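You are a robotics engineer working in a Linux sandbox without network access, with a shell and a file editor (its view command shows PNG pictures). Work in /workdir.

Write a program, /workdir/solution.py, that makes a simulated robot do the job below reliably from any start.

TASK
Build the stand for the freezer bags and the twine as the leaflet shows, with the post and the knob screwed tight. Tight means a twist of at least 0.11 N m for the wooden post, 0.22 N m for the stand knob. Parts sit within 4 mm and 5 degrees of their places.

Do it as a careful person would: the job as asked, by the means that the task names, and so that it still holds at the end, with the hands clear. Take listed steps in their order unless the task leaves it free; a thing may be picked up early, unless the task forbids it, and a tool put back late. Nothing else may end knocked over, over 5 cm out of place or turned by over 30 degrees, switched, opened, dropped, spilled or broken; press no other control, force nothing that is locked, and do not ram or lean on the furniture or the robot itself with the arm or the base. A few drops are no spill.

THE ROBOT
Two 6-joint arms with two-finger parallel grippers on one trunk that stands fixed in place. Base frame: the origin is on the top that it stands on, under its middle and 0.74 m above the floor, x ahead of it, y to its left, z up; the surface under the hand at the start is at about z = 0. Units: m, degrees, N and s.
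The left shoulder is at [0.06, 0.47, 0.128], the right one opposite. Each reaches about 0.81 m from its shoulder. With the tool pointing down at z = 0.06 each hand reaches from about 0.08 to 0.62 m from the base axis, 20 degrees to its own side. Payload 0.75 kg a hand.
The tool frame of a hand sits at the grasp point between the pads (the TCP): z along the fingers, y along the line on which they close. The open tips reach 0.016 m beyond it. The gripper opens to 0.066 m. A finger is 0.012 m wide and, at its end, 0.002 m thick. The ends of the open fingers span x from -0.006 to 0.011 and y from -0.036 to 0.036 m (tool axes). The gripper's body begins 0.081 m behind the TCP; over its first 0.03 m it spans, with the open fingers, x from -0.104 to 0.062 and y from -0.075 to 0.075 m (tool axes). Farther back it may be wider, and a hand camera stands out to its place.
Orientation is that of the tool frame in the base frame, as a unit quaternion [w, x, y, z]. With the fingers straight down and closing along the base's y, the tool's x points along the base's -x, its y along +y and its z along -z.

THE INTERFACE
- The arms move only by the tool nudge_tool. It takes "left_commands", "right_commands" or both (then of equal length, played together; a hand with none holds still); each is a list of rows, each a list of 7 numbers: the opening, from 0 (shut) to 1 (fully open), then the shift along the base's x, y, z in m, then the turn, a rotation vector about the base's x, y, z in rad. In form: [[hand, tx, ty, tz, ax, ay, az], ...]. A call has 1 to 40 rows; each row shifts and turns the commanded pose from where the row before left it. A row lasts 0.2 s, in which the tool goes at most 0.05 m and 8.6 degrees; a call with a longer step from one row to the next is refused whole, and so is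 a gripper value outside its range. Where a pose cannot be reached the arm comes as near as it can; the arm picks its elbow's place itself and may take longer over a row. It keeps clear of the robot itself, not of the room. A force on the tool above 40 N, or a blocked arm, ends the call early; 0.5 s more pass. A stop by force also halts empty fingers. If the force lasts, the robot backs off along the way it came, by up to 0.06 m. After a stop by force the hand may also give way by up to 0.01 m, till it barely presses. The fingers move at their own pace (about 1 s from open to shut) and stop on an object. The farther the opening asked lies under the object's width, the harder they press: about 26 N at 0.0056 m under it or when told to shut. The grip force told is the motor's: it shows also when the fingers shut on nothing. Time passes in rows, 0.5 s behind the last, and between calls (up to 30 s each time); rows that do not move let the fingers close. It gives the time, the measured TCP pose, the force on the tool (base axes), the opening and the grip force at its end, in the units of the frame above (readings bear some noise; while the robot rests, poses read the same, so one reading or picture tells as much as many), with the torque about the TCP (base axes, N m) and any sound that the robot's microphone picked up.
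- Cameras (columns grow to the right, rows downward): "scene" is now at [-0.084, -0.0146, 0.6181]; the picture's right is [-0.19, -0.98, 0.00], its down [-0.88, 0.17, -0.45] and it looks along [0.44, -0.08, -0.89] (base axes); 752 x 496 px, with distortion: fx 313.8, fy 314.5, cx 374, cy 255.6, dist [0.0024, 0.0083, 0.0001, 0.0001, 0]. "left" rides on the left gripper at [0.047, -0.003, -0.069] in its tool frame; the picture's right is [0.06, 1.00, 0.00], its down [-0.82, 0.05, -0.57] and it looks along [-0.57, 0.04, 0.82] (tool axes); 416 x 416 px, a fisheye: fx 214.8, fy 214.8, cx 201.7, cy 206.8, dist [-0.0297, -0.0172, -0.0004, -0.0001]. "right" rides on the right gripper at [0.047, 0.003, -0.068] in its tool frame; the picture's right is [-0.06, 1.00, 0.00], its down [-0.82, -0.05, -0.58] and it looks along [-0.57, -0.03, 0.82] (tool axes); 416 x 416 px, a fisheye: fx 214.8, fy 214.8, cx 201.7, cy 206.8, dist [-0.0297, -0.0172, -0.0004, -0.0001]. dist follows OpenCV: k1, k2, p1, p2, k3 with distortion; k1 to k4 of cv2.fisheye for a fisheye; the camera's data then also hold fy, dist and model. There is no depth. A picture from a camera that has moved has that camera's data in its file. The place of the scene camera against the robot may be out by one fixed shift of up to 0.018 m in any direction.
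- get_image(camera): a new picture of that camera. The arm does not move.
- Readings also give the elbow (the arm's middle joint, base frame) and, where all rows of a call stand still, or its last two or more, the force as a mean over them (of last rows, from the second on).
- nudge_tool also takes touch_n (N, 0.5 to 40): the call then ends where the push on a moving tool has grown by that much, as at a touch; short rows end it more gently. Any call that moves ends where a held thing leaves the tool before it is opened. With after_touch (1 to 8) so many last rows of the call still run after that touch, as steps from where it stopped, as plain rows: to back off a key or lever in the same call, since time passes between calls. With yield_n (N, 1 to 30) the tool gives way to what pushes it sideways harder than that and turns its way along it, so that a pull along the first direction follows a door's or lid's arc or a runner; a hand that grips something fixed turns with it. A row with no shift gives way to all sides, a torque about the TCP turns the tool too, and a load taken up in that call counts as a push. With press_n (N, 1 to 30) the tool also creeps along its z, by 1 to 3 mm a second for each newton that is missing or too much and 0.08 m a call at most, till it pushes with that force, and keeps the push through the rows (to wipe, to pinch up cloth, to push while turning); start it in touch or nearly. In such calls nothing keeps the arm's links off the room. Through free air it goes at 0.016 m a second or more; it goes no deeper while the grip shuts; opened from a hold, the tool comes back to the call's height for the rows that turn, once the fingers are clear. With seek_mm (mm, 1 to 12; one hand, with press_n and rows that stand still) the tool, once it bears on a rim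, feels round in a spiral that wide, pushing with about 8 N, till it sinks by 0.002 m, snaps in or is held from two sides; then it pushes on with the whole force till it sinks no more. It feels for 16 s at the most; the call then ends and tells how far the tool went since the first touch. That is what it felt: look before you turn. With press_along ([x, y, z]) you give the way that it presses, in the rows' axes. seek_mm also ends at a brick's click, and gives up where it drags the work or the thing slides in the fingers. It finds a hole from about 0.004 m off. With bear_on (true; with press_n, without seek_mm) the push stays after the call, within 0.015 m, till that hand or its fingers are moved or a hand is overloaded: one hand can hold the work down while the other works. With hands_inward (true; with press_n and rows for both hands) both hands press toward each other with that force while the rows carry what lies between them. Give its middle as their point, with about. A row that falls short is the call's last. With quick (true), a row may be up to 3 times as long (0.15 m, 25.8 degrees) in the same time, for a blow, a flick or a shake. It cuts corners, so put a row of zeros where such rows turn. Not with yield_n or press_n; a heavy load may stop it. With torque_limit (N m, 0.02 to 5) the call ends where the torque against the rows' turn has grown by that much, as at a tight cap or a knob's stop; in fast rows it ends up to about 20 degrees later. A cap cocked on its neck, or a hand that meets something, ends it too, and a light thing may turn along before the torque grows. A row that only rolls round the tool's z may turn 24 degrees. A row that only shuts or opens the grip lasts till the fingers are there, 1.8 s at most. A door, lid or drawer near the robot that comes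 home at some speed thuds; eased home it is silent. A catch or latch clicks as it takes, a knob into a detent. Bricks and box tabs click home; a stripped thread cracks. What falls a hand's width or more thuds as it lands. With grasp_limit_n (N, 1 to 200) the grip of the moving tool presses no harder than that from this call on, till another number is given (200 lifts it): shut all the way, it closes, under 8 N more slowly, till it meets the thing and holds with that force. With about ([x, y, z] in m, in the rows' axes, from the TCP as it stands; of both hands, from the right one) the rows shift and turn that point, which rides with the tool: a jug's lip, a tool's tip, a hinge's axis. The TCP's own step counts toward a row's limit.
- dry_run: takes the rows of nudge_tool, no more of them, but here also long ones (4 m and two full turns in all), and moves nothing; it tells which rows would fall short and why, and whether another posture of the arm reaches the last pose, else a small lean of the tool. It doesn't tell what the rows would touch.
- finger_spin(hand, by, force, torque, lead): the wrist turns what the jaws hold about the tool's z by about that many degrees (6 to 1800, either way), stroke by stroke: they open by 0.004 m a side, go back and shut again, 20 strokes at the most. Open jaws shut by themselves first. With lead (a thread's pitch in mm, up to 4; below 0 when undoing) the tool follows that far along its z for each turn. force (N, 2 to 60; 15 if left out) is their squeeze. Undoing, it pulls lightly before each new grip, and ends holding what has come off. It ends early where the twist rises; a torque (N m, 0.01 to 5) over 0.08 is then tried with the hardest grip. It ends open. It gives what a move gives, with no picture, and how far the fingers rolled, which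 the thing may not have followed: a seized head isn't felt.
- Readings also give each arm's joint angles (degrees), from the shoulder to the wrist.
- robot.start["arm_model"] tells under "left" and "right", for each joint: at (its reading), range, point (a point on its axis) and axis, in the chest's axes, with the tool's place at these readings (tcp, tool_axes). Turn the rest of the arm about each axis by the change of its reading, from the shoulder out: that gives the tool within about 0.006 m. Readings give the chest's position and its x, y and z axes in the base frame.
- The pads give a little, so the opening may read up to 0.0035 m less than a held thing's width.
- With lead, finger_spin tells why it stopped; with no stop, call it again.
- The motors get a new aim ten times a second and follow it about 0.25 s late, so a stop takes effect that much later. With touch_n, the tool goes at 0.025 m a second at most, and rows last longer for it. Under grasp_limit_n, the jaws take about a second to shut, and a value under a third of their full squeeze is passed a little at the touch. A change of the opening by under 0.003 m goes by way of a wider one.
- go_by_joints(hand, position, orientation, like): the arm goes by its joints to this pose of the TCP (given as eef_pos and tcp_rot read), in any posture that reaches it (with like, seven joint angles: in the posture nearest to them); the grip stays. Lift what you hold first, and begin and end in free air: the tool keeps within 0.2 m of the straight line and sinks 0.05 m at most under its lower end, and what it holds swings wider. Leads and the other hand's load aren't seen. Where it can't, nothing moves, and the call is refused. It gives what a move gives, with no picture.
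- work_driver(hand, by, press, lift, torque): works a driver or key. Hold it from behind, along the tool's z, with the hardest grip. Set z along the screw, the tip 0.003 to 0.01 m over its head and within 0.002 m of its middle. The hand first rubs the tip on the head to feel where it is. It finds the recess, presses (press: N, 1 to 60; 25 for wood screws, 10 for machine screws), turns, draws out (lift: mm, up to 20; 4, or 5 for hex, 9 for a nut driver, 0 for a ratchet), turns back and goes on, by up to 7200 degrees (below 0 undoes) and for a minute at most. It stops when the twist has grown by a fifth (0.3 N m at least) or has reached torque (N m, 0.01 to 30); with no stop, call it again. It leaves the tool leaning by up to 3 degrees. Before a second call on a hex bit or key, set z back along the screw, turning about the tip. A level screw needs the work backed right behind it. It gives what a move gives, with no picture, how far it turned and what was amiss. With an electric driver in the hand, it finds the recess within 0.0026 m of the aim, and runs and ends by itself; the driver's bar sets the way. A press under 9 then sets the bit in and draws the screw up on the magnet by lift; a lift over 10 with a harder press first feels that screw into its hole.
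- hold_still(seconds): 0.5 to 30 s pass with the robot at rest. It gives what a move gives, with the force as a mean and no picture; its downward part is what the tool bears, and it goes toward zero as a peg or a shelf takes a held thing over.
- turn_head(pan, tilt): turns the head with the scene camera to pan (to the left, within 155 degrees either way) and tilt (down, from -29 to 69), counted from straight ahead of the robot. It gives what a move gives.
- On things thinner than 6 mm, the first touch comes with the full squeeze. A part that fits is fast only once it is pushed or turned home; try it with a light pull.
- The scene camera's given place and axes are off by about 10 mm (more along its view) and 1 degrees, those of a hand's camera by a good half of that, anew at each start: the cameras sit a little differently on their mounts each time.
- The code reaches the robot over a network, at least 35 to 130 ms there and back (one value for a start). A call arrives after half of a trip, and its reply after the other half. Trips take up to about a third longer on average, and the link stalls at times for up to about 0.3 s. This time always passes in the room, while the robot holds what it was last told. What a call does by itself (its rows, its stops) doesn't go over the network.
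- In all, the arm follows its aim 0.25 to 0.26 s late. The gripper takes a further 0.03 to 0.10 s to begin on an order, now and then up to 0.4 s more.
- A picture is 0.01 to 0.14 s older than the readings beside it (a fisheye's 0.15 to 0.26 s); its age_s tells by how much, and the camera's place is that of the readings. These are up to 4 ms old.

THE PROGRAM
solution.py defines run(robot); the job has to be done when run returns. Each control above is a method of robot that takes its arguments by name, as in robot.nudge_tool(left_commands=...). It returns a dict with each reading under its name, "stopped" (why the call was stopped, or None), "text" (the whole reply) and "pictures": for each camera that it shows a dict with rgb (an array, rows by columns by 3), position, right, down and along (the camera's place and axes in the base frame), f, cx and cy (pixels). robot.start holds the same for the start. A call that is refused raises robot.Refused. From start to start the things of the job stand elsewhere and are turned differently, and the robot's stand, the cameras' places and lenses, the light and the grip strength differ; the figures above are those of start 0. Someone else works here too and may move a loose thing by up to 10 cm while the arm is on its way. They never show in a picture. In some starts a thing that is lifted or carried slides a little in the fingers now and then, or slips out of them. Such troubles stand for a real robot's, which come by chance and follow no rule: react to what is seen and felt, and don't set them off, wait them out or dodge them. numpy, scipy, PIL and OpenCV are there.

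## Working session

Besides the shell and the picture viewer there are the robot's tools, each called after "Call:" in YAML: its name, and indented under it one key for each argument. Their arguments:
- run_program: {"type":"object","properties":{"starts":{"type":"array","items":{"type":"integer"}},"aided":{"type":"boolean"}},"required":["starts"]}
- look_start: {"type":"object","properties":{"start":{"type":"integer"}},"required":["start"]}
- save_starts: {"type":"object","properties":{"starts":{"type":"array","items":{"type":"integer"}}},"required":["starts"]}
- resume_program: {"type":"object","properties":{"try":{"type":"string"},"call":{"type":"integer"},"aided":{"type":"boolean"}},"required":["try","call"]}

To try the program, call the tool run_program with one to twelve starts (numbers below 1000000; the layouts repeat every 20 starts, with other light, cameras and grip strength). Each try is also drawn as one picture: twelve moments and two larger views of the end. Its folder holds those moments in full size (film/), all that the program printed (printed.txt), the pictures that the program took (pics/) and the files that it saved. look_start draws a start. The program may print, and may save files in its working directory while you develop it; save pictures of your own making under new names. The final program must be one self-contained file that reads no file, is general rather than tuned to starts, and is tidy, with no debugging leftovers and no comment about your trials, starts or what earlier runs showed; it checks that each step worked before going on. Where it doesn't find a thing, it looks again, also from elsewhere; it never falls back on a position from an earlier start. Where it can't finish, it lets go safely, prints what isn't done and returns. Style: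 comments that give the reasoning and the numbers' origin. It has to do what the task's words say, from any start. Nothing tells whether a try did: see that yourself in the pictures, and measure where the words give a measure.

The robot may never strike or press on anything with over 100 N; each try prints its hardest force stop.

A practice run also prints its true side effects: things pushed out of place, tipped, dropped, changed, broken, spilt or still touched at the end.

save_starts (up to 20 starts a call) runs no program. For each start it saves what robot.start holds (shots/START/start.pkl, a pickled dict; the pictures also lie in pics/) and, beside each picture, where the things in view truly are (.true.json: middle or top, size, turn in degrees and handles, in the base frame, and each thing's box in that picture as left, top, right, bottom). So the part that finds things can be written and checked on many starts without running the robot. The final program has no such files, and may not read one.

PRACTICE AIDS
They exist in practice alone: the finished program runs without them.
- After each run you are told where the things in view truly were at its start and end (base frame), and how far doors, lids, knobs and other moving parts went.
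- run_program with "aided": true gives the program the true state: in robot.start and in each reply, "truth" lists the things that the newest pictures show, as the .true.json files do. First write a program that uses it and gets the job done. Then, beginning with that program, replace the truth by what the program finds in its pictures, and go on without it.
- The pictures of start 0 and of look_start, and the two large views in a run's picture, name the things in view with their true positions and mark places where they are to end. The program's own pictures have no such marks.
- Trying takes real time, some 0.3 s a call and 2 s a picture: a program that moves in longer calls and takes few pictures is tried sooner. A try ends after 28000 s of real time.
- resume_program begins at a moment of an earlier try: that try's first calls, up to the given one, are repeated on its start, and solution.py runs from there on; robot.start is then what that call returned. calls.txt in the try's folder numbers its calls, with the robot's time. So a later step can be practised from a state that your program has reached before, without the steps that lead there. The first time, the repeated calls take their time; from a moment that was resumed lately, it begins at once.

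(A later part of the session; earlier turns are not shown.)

View /workdir/v/a.png

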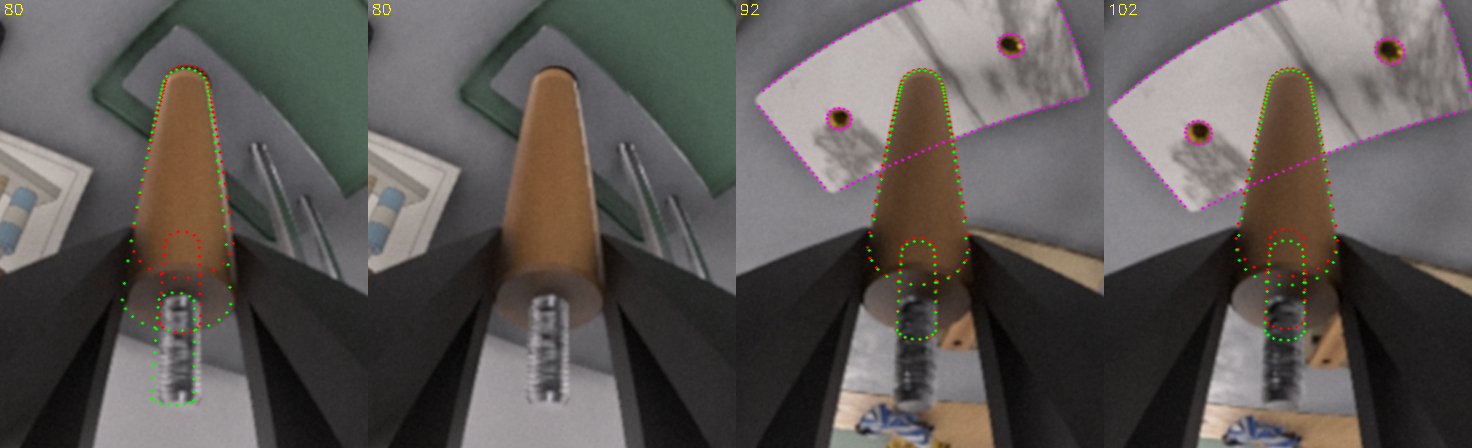

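```bash
cd /workdir && ls src && wc -l src/*
```

```text
10_geometry.py
20_camera.py
30_shapes.py
35_hand.py
40_find.py
50_robot.py
60_plan.py
70_skills.py
80_job.py
   146 src/10_geometry.py
   265 src/20_camera.py
   194 src/30_shapes.py
    66 src/35_hand.py
   288 src/40_find.py
   272 src/50_robot.py
   160 src/60_plan.py
   539 src/70_skills.py
   199 src/80_job.py
  2129 total
```

```bash
cd /workdir && cat src/70_skills.py
```

```text
# ---------------------------------------------------------------- one hand's work

# The wrist rolls this far to either side in a stroke; further on its motor nears the forearm.
STROKE = 145 * DEG
PITCH = 0.00125  # of the studs' M8 thread

# How far along its axis a part may have slid in the fingers without leaving them.
SLIDES = np.arange(-45, 15) / 1000


def top_merit(view, shape, T):
    """For each of the SLIDES from the pose T, how well a part's upper outline lies on changes of light and hue."""
    merits, image = [], view.soft(3)
    for slid in T @ pose(along_axis(*SLIDES)):
        outline = shape.outline(apply(inv(slid), view.eye))
        pixels, normals = view.trace(placed(slid, outline[outline[:, 0, 2] > shape.height - 0.05]))
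        change, seen = sample(image, pixels - 3 * normals) - sample(image, pixels + 3 * normals), view.shows(pixels)
        edges = np.sqrt(np.minimum(norm(change) / 0.5, 1)) + np.minimum(change.std(1) / 0.12, 1)
        merits.append(edges @ seen / (seen.sum() + 5))
    return np.array(merits)


def point_merit(view, T):
    """The same for a rod's point.

    A rod is a mirror, whose streaks all run along it. So the point is where the streaks end and
    the picture changes lengthwise, in one lane after the other as the cone narrows."""
    axis, tip = T[:3, 2], apply(T, Z * ROD.height)
    lanes = np.arange(-9, 10) * 0.6
    pixels = view.project(tip + SLIDES[:, None, None] * axis
                          + np.outer(lanes / 1000, unit(np.cross(axis, view.eye - tip))))
    (along, across), seen = np.gradient(sample(view.soft(1), pixels), 1, 0.6, axis=(0, 1)), view.shows(pixels)

    def runs(slant):
        """1 where the picture's lines have this slant to the axis, 0 if they are 30 degrees off or faint."""
        with_it, against = norm(across) ** 2, 3 * norm(along - slant * across) ** 2
        return (with_it - against) / (with_it + against + 0.05**2)

    streaks = np.cumsum(np.mean((runs(0) - 0.2) * seen, 1))
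    flank = np.sign(lanes) * (np.abs(lanes) > 2)
    edges = (np.sqrt(np.minimum(norm(along) / 0.3, 1)) + np.abs(flank) * runs(0.3 * flank[:, None]) / 2) * seen
    depths = np.maximum(np.abs(lanes[2:-2]) - 2, 0) / 0.3
    # The rod may also be up to two lanes aside.
    cone = np.mean([np.roll(edges, round(depth), 0)[:, k:k + 5] for k, depth in enumerate(depths)], 0).max(1)
    return cone + 0.05 * streaks


def pointedness(view, T):
    """How much better a point explains the upper end of a rod at T than a blunt end does.

    The mirror's streaks all run along the rod, so only changes along its length count. They are
    taken in lanes, which end one after the other at a point; two lanes beside the rod take out
    the edges behind it. Held upright, a point gets about 0 and a foot -0.2 to -0.4."""
    axis, tip = T[:3, 2], apply(T, Z * ROD.height)
    lanes = np.outer([-6.3, -4, -3.2, -0.7, 0.7, 3.2, 4, 6.3], unit(np.cross(axis, view.eye - tip)))
    ends = np.arange(-6, 6, 0.5)[:, None, None] - [[7, 7, 5, 0, 0, 5, 7, 7], [1, 1, 0.5, 0, 0, 0.5, 1, 1]]
    before, after = (sample(view.soft(1), view.project(tip + (lanes + (ends + step)[..., None] * axis) / 1000))
                     for step in (-1, 1))
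    changes = np.sqrt(np.minimum(norm(after - before) / 0.15, 1))
    pointed, blunt = np.max(changes @ [-1, 1, 1, 1, 1, 1, 1, -1], 0) / 6
    return pointed - blunt


def handiest(tools, costs):
    if costs.min() == np.inf:
        raise Trouble("the hand can't get to where it has to be")
    return tools[costs.argmin()]


class Worker:
    """Takes, seats and screws parts with one arm, checking each move with that hand's camera."""

    def __init__(self, arm, world, bearings):
        self.arm, self.world, self.bearings = arm, world, bearings
        self.planner = Planner(arm, world)
        # Out of the scene camera's way and of the other arm's, and above all parts.
        self.home = pose([0.28, np.sign(SHOULDERS[arm.side][1]) * 0.42, 0.28], DOWN)
        self.random = np.random.default_rng(0)
        self.way_out = None  # while the hand is down among things: the height at which it is free

    def rise(self, height):
        """Straight up. A load is steered by its foot, which would jam in the rack otherwise."""
        arm = self.arm
        tool, point = shifted(arm.tool, Z * height), arm.grip[:3, 3] if arm.load else 0 * Z
        if not any(arm.glide(tool, point) for _ in range(3)):
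            raise Trouble(f"the {arm.side} hand is caught")

    def leave(self):
        height, self.way_out = self.way_out, None
        if height is not None and height > self.arm.tool[2, 3]:
            self.rise(height - self.arm.tool[2, 3])

    def travel(self, tool):
        self.leave()
        self.arm.trim = np.eye(4)
        # If there is no way from here, the next attempt begins a little higher.
        self.way_out = min(self.arm.tool[2, 3] + 0.04, 0.33)
        route, self.way_out = self.planner.route(tool), None
        for q in route:
            self.arm.swing_to(q)

    def wake(self):
        """Takes the hand home, over all parts since none is known yet, and finds its camera's place on it."""
        arm = self.arm
        arm.anchor()
        # The shoulder alone raises it, which works at any reach.
        lift = max((self.home - arm.tool)[2, 3], 0) / norm(arm.tool[:3, 3] - SHOULDERS[arm.side])
        arm.swing_to(arm.angles - [0, lift, 0, 0, 0, 0])
        self.withdraw()
        arm.jaws(FULL_OPENING)
        # Of two pictures, the one that shows the fingers more clearly counts.
        views = View(arm.link.robot.start["pictures"][arm.side]), arm.link.picture(arm.side)
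        arm.mount = max((find_mount(view, arm.side, arm.width) for view in views), key=first)[1]

    def withdraw(self):
        if norm(gap(self.arm.tool, self.home, self.home[:3, 3]) * [1, 1, 1, 0.2, 0.2, 0.2]) > 0.03:
            self.travel(self.home)
            self.arm.anchor()

    def look_out(self, inward):
        """A view from high over the table, with the arm turned inward by an angle."""
        shoulder = SHOULDERS[self.arm.side]
        bearing = -np.sign(shoulder[1]) * inward
        self.arm.jaws(FULL_OPENING)
        self.travel(pose(shoulder * FLAT + rot(Z * bearing) @ [0.34, 0, 0.27], aimed(bearing, -0.2, 0)))
        view = self.arm.look()
        self.withdraw()
        return view

    def calibrate(self):
        """Looks at the base with the wrist rolled three ways, which tells the joints' errors apart."""
        arm, centre = self.arm, self.world.stand.foot
        outward = unit((centre - SHOULDERS[arm.side]) * FLAT)
        for height, roll in ((0.18, -90), (0.18, 90), (0.18, 0), (0.11, 0)):
            back, up = grid(np.arange(0, 0.2, 0.02), np.arange(0, 0.1, 0.02)).T
            tools = pose(centre - np.outer(back, outward) + np.outer(height + up, Z),
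                         aimed(arm.bearing(centre), 0, roll * DEG))
            # Not calibrated yet, the hand may be 3 cm from where it is read.
            cramped = self.planner.room(arm.motors(tools), arm.width).min(-1) < 0.04
            self.travel(handiest(tools, self.planner.costs(tools, 0.02, arm.width) + 20 * (back + up) + 9 * cramped))
            self.sight(arm.look(), needed=True)

    def sight(self, view, needed=False):
        """Finds the stand in a view of this hand's camera, and tells whether it did. In plain view it has to."""
        arm = self.arm
        load = [Thing(arm.load.shape, arm.tool @ arm.grip)] if arm.load else []
        found = self.bearings.sight(arm, view, self.world.things(self.world.stand) + load)
        if not found and (needed or self.showing(view, arm.tool, self.world.stand) > 60):
            raise Trouble("the base is not where it was")
        return found

    def spot(self, view, part, shifts, tilt=DEG, least=0.5):
        """Finds a part close to where it is thought to be, and tells whether it did with the least support."""
        turns = [tilt, tilt, 0 if part.upright(part.pose) else 3 * DEG]
        fit = search(view, part.shape, part.pose, doubt(shifts, turns), self.world.things(part),
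                     apply(part.pose, part.middle))
        if fit.support > least:
            part.pose = fit.pose
        return fit.support > least

    def holds(self, width):
        # The pads give, so the opening reads up to 3.5 mm less than the width.
        return width - 0.0045 < self.arm.width < width + 0.002

    def see_load(self, view):
        """Finds how the part sits in the fingers. Flat pads only let it slide and turn between them."""
        arm, part = self.arm, self.arm.load
        if not self.holds(part.shape.width):
            raise Trouble(f"the {part.name} has slipped")
        T = arm.tool @ arm.taken
        merits = point_merit(view, T) if part.shape is ROD else top_merit(view, part.shape, T)
        # In doubt it has stayed put.
        arm.taken = arm.taken @ pose(Z * SLIDES[np.argmax(merits + 0.15 * np.exp(-(SLIDES / 0.0035) ** 2))])
        if part.shape is ROD:
            # The rest of it melts into the ground that it mirrors.
            arm.grip = arm.taken
            return
        fits = [search(view, part.shape, arm.tool @ grip, pivot=arm.tool[:3, 3],
                       covariance=doubt([slide, 0.0005, slide], [0.01, 15 * slide, 0.01], arm.tool[:3, :3]))
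                for grip, slide in ((arm.taken, 0.001), (arm.grip, 0.008))]
        slid = fits[1].support > fits[0].support + 0.15
        fit = fits[int(slid)]
        if fit.support < 0.4:
            raise Trouble(f"the {part.name} does not show in the fingers")
        arm.grip = inv(arm.tool) @ fit.pose
        if slid:
            arm.taken = arm.grip

    def see_point(self, view):
        """Makes sure that a rod which had fallen is held point up; its ends show much better now than they did."""
        arm = self.arm
        if arm.load.fallen and pointedness(view, arm.tool @ arm.grip) < -0.16:
            arm.grip = arm.taken = arm.load.either_end(arm.grip)[1]
            raise Trouble("the rod is held point down")

    def see_foot(self, view):
        """Finds how a rod leans in the fingers, from what its foot hides of the socket under it."""
        arm = self.arm
        disc = grid(*[np.arange(-0.014, 0.0141, 0.0008)] * 2, [BASE_TOP - SOCKET_FLOOR])
        socket, disc = norm(disc[:, :2]) < 0.008, apply(self.world.goal(arm.load), disc)
        pixels = view.project(disc)
        if not np.all(view.shows(pixels[socket]) & in_sight(view.eye, disc[socket], [self.world.stand])):
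            return
        blue = sample(view.rgb, pixels)[:, 2]
        # Brass and bore have about 20 % of the marble's blue, the rod 60 %.
        bare = np.clip((0.4 - blue[socket] / np.percentile(blue[~socket], 70)) / 0.15, -1, 1)
        tilts = grid(np.arange(-1.5, 1.6, 0.15), np.arange(-8, 8.1, 0.15), [0]) * DEG
        grips = pose(axes=Rotation.from_rotvec(tilts).as_matrix()) @ arm.grip
        # In each rod's own frame: how near each ray comes to the axis, above the foot.
        points, eye = apply(inv(arm.tool @ grips), disc[socket]), apply(inv(arm.tool @ grips), [view.eye])
        rays = points - eye
        nearest = -np.sum(eye * rays * FLAT, -1) / norm(rays * FLAT) ** 2
        passes = norm((eye + rays * np.minimum(nearest, -eye[..., 2] / rays[..., 2])[..., None]) * FLAT)
        merit = np.mean(bare * np.clip((passes - ROD.radius) / 0.0005, -1, 1), 1)
        arm.grip = grips[np.argmax(merit - norm(tilts / DEG * [0.03, 0.01, 0]))]

    def reach(self, tool, part):
        """Lowers the open hand round a part. If the fingertips touch down a little early, they back off."""
        arm = self.arm
        arm.settle(tool, within=0.003)
        if not arm.glide(tool):
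            if (arm.tool - tool)[2, 3] > 0.004:
                raise Trouble(f"the fingers met something at the {part.name}")
            self.rise(0.002)

    def locate(self, part):
        """Finds a part from above. For one in the rack, the rack's sharp edges are the surer guide."""
        view, tray = self.arm.look(), self.world.post_tray
        if self.world.in_rack(part):
            fit = search(view, tray.shape, tray.pose, doubt([0.008, 0.008, 0.002], np.array([0.5, 0.5, 2]) * DEG),
                         self.world.things(tray))
            # A leaned hand sees no more than the rack's end, which gives some 30 samples.
            if fit.count > max(0.5 * fit.visible, 25):
                tray.pose = fit.pose
                part.pose = shifted(part.pose, self.world.racked(part)[:3, 3] - part.foot)
                return self.spot(view, part, [0.0015, 0.0015, 0.001], 1.2 * DEG)
        return self.spot(view, part, [0.008, 0.008, 0.002])

    def prise(self, ways):
        """Frees a jammed load by tipping it over the edge of its foot, to the first of the ways with room.

        A straight pull would lift the light tray; this way the foot pins it down. The side of the
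        load is over the rim at 15 degrees, and lags the hand by 6 more."""
        arm, shape, T = self.arm, self.arm.load.shape, self.arm.tool @ self.arm.grip
        for way in ways:
            tools = np.array([turned(arm.tool, np.cross(Z, way) * angle * DEG, T[:3, 3] + way * shape.radius)
                              for angle in range(0, 30, 2)])
            room = self.world.crowding(apply(tools[-1] @ arm.grip, along_axis(0.6, 0.8, 1) * shape.height))
            if room.min() > shape.radius and self.planner.costs(tools, 0.04, arm.width).max() < 20:
                # Aimed 10 mm lower, the hand presses with about 12 N.
                sunk = shifted(tools, -along_axis(*np.minimum(0.004 * np.arange(len(tools)), 0.01)))
                return arm.play([forward(arm.side, q + np.mean(arm.slack(q), 0)) for q in arm.motors(sunk)])

    def take(self, part, tool):
        """Picks a part up. It looks from above and again before closing, in case it was moved."""
        arm, grasp, lift = self.arm, inv(part.pose) @ tool, rise_out(part)
        arm.jaws(FULL_OPENING)
        self.travel(shifted(tool, Z * rise_over(part, part.pose, tool)))
        if not self.locate(part):
            raise part.lost()
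        self.way_out = arm.tool[2, 3]
        arm.jaws(part.opening)
        self.reach(shifted(part.pose @ grasp, Z * 0.008), part)
        if not self.spot(arm.look(), part, [0.0015, 0.0015, 0.001], 0.5 * DEG):
            raise part.lost()
        self.reach(part.pose @ grasp, part)
        arm.settle(part.pose @ grasp)
        arm.grip = arm.taken = squeezed(part, inv(arm.tool) @ part.pose)
        ways, arm.load = self.world.unjamming(part), part
        part.forget()
        part.left_pointing = 0 * Z
        arm.jaws(0)
        if not self.holds(part.shape.width):
            raise Trouble(f"the fingers missed the {part.name}")
        self.prise(ways)
        self.way_out = arm.tool[2, 3] + lift
        self.leave()

    def let_go(self):
        arm, part = self.arm, self.arm.load
        part.pose, arm.load = arm.tool @ arm.grip, None
        part.left_pointing = part.pose[:3, 2]
        self.way_out = arm.tool[2, 3] + rise_over(part, part.pose, arm.tool)
        arm.jaws(part.opening)
        self.leave()

    def set_down(self):
        """Puts the load on the table, or as near to it as the fingertips allow."""
        arm, part = self.arm, self.arm.load
        for height in np.linspace(0, 0.03, 6):
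            (cost,), (tool,) = self.planner.parking(part, inv(arm.grip)[None], height)
            if cost < np.inf:
                self.travel(shifted(tool, Z * 0.04))
                arm.glide(shifted(tool, -Z * 0.004), arm.grip[:3, 3])
                return self.let_go()
        raise Trouble(f"there is no place to set the {part.name} down")

    def aim(self):
        """The tool pose nearest to the present one that has the load at its goal."""
        arm, part = self.arm, self.arm.load
        goal = self.world.goal(part)
        turn = heading((inv(goal) @ arm.tool @ arm.grip)[:3, 0])
        return goal @ spin(Z, turn if part.upright(goal) else np.round(turn / np.pi) * np.pi) @ inv(arm.grip)

    def showing(self, view, tool, thing):
        """How much of a thing's outline would show from a tool pose, past the load and the fingers in view."""
        arm = self.arm
        view.pose = tool @ arm.mount
        points = apply(thing.pose, thing.shape.outline(apply(inv(thing.pose), view.eye))[:, 0])
        screens = self.world.things(thing) + ([Thing(arm.load.shape, tool @ arm.grip)] if arm.load else [])
        return np.sum(in_sight(view.eye, points[view.shows(view.project(points))], screens))

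    def approach(self):
        """Brings the load near its seat, to where the stand shows well and a slide on the way does no harm."""
        arm, part = self.arm, self.arm.load
        view = arm.look()
        self.see_load(view)
        (cost,), (tool,) = self.planner.seating(part, inv(arm.grip)[None])
        if cost == np.inf:
            self.set_down()
            raise Trouble(f"the {part.name} has to be gripped another way")
        asides, balls = grid(*[np.linspace(-0.09, 0.09, 5)] * 2, [0, 0.025]), part.shape.balls()
        tools = shifted(tool, asides + Z * (part.seat.entry + HOVER))
        room = self.world.distance(apply(shifted(tools, -0.025 * Z) @ arm.grip, balls[:, :3])) - balls[:, 3]
        costs = self.planner.costs(tools, 0.01, arm.width) + 30 * norm(asides) + 20 * (room.min(1) < 0.005)
        for k in np.flatnonzero(costs < np.inf):
            costs[k] += 600 / (self.showing(view, tools[k], self.world.stand) + 1)
        self.travel(handiest(tools, costs))
        view = arm.look()
        self.see_load(view)
        self.sight(view, needed=True)

    def line_up(self):
        """Holds the load over its seat, and looks again until that changes nothing."""
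        arm, part = self.arm, self.arm.load
        for _ in range(5):
            tool, foot = shifted(self.aim(), Z * (part.seat.entry + HOVER)), arm.grip[:3, 3]
            arm.glide(shifted(arm.tool, Z * max(gap(arm.tool, tool, apply(arm.tool, foot))[2], 0)))
            arm.settle(tool, foot, 0.002)
            arm.glide(tool, foot)
            view = arm.look()
            self.see_load(view)
            self.sight(view)
            if part.shape is ROD:
                self.see_point(view)
                self.see_foot(view)
            if norm(gap(tool, self.aim(), apply(tool, foot))[:2]) < 0.0015:
                break

    def lower(self, height, aside=0 * X):
        """Takes the load down to a height over its goal and, unless it bears on something, centres it."""
        arm = self.arm
        tool, foot = shifted(self.aim(), aside + Z * height), arm.grip[:3, 3]
        if arm.glide(tool, foot) and height > 0:
            arm.settle(tool, foot, 0.0006)

    def height_left(self):
        """How high the load is over its goal. It may have stayed behind and slid in the fingers."""
        arm, view = self.arm, self.arm.look()
        self.see_load(view)
        self.sight(view)
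        return (arm.tool @ arm.grip - self.world.goal(arm.load))[2, 3]

    def seat(self):
        """Puts the load onto its stud, socket or rod, as far down as it goes by itself."""
        arm, part = self.arm, self.arm.load
        entry, loose = part.seat.entry, part.seat.play > 0.001
        self.approach()
        # Should it bear on the rim, it is tried again a little to each side.
        for count, aside in enumerate(np.vstack([0 * X, 0 * X, X, -X, Y, -Y]) * 0.0015):
            self.line_up()
            self.way_out = arm.tool[2, 3]
            self.lower(entry + 0.003, aside)
            # A threaded part goes down till it bears; let go of sooner, it would tip. One with
            # play on its rod stops short, to be centred anew after the long way down, and is let
            # go of just over the base: bearing on that, the soft arm would push it aside.
            self.lower(0.01 if loose else -0.003 if part.seat.thread else 0)
            if self.height_left() < (0.02 if loose else min(entry / 2, 0.006) + 0.0002 * count):
                if loose:
                    self.lower(0.005)
                part.on_stand = True
                return self.let_go()
            self.leave()
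        raise Trouble(f"the {part.name} does not go down")

    def lookout(self, view, part, asides=np.zeros((1, 3))):
        """Tool poses, the asides apart, from which a part shows well, and the stand if it is on that."""
        arm, middle = self.arm, apply(part.pose, part.middle)
        draws = self.random.uniform([-0.7, -0.2, -2, 0, 0.09], [0.7, 0.8, 2, 0.05, 0.19], (100, 5))
        tools = np.array([pose(middle + asides, aimed(arm.bearing(middle) + turn, lean, roll)) @ pose([-x, 0, -z])
                          for turn, lean, roll, x, z in draws])
        costs = self.planner.costs(tools, 0.01, arm.width).mean(1) + 20 * draws[:, 4]
        costs[self.planner.room(arm.motors(tools), arm.width).min((1, 2)) < 0.025] = np.inf
        for k in np.flatnonzero(costs < np.inf):
            for thing in [part, self.world.stand][:1 + part.on_stand]:
                costs[k] += 600 / (min(self.showing(view, tool, thing) for tool in tools[k]) + 1)
        return handiest(tools, costs)

    def examine(self, part):
        """Finds from three places how a part rests that may have fallen: it can lean on things, either end up."""
        arm, views = self.arm, []
        arm.jaws(FULL_OPENING)
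        for tool in self.lookout(arm.look(), part, arc(0 * Z, 0.03, 3)[:, 0]):
            self.travel(tool)
            views.append(arm.look())
        guesses = [part.pose]
        if part.shape in (ROLL, SPOOL, KNOB):
            # From afar these stout ones look much the same on any side.
            turns = [0 * X, *arc(0 * Z, 90 * DEG, 4, half=90 * DEG)[:, 0]]
            guesses += [pose(apply(part.pose, part.middle), rot(turn)) @ pose(-part.middle) for turn in turns]
        # The scene camera places it to about 12 mm, but less well along its length. The rack holds it plumb.
        shifts, screens = 0.012 + 0.12 * part.middle, self.world.things(part)
        turns = 0.5 * DEG if self.world.in_rack(part) else 10 * DEG
        fits = max((triangulate(2 * views, part.shape, T, doubt(shifts, turns, T[:3, :3]), screens)[3:]
                    for guess in guesses for T in part.either_end(guess)),
                   key=lambda fits: sum(2 * fit.count - fit.visible for fit in fits))
        # The part itself gets 0.7 and more, a chance likeness up to 0.55.
        if np.mean([fit.support for fit in fits]) < 0.62:
            raise part.lost()
        part.pose, part.fallen = self.world.surfaced(part, fits[-1].pose, views[-1].eye), True
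        if part.shape is ROD:
            # One that stands has not turned over, and one that the hand has laid down is as it was left.
            known = Z if part.upright(part.pose) else part.left_pointing
            part.pose = max(part.either_end(part.pose),
                            key=lambda T: T[:3, 2] @ known + np.mean([pointedness(view, T) for view in views]))
        part.on_stand = self.world.over_seat(part)

    def measure(self, view, part, least=0.5):
        """How far a part on the stand is from its seat, in the base's frame; None if the view doesn't tell."""
        part.pose = self.world.goal(part)
        if norm(part.foot - view.eye) > 0.35 or not self.sight(view):
            return None
        part.pose = self.world.goal(part)
        if not self.spot(view, part, [part.seat.play, part.seat.play, 0.002], 0.3 * DEG, least):
            return None
        return apply(inv(self.world.stand.pose @ part.seat.pose) @ part.pose, part.middle) - part.middle

    def inspect(self, part):
        """The same, from where the hand is or else from up to three other places; infinite if it isn't there."""
        for others in (3, 2, 1, 0):
            view = self.arm.look()
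            # Print behind an empty seat gets a support of up to 0.57, and a poor fit misleads by 2 mm.
            if (offset := self.measure(view, part, 0.7)) is not None:
                return offset
            if others:
                self.travel(self.lookout(view, part)[0])
        self.sight(view, needed=True)
        return np.full(3, np.inf)

    def screw_pose(self, part, T):
        """The tool upright on a part's axis, at the start of a stroke."""
        hold = apply(T, Z * max(part.holds[0], FINGERTIP + 0.006))
        return pose(hold, aimed(self.arm.bearing(hold), 0, -STROKE))

    def draw_base(self, shift):
        """Slides the base along the table by its stud. At 1.4 kg it is too heavy to lift."""
        arm, stand = self.arm, self.world.stand
        goal = stand.foot + shift
        # The fingertips stay 4 mm over the marble.
        axes = [aimed(arm.bearing(goal), lean, 0) for lean in (0, 0.2, 0.4)]
        tools = pose(stand.foot + Z * (BASE_TOP + 0.008), axes) @ pose(-Z * (FINGERTIP - 0.004))
        grasp = inv(stand.pose) @ handiest(tools, self.planner.costs(tools, 0.04, 0.03))
        arm.jaws(0.03)
        self.travel(shifted(stand.pose @ grasp, Z * 0.04))
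        self.sight(arm.look(), needed=True)
        self.way_out = arm.tool[2, 3]
        arm.glide(stand.pose @ grasp)
        arm.settle(stand.pose @ grasp)
        arm.jaws(0)
        if not self.holds(0.008):
            raise Trouble("the fingers missed the base's stud")
        offset = stand.foot - arm.tool[:3, 3]
        # The soft arm has to be led by some 30 mm before the base follows.
        for _ in range(int((norm(shift) + 0.05) / 0.008)):
            left = (goal - offset - arm.tool[:3, 3]) * FLAT
            if left @ unit(shift) < 0.004:
                break
            arm.play([shifted(arm.command, share * unit(left)) for share in (0.004, 0.008)])
        arm.relax()
        stand.pose = shifted(stand.pose, (arm.tool[:3, 3] + offset - stand.foot) * FLAT)
        arm.jaws(0.03)
        self.way_out += 0.03
        self.leave()
        self.sight(arm.look(), needed=True)

    def screw(self, part):
        """Screws a part down, stroke by stroke, till it is tight.

        The stand tips under a few newtons at this height, so the hand is centred by eye for
        each stroke, and lifts off the part while it rolls back."""
        arm, goal, twists = self.arm, self.world.goal(part), []
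        tool = self.screw_pose(part, goal)
        arm.jaws(part.opening)
        self.travel(shifted(tool, Z * rise_over(part, goal, tool)))
        self.way_out = arm.tool[2, 3]
        for _ in range(int(part.seat.thread / PITCH * np.pi / STROKE) + 4):
            if self.measure(arm.look(), part) is None:
                raise Trouble(f"the {part.name} does not show on the stand")
            tool = self.screw_pose(part, part.pose)
            self.reach(tool, part)
            arm.settle(tool, within=0.0005)
            arm.relax()
            arm.jaws(0)
            if not self.holds(part.shape.width):
                raise Trouble(f"the fingers missed the {part.name}")
            tight = self.turn(part.seat, twists)
            if twists:
                arm.relax()
            arm.jaws(part.opening)
            if tight:
                return self.leave()
            self.rise(0.012)
            arm.roll_to(-STROKE)
        raise Trouble(f"the {part.name} does not get tight")

    def turn(self, seat, twists):
        """One stroke; True if the part is tight. twists gathers the readings since it has come home.

        From there the twist rises over 20 degrees to a firm stop. The post, too, is taken to that
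        stop, or else the knob would turn it on and carry the yoke round. So the wrist goes on till
        it reads 0.5 N m, or has turned twice that far with the pads slipping. Its friction adds
        about a quarter and 0.03 N m to a reading."""
        arm = self.arm
        angle = joints(arm.side, arm.command)[5]
        while angle < STROKE - DEG:
            free = 2 * np.pi * (seat.thread / PITCH - 0.8)  # the last turn goes in steps
            step = min(4 * DEG if twists else max(free, 12 * DEG), STROKE - angle)
            angle += step
            arm.roll_to(angle, 12 * DEG)
            seat.thread = max(seat.thread - PITCH * step / (2 * np.pi), 0)
            if arm.twist > 0.1:
                twists.append(arm.twist)
                if max(twists) > (0.5 if len(twists) < 12 else 1.25 * seat.torque + 0.03):
                    return True
            elif len(twists) == 1:
                twists.clear()  # a lone high reading was noise
        return False
```

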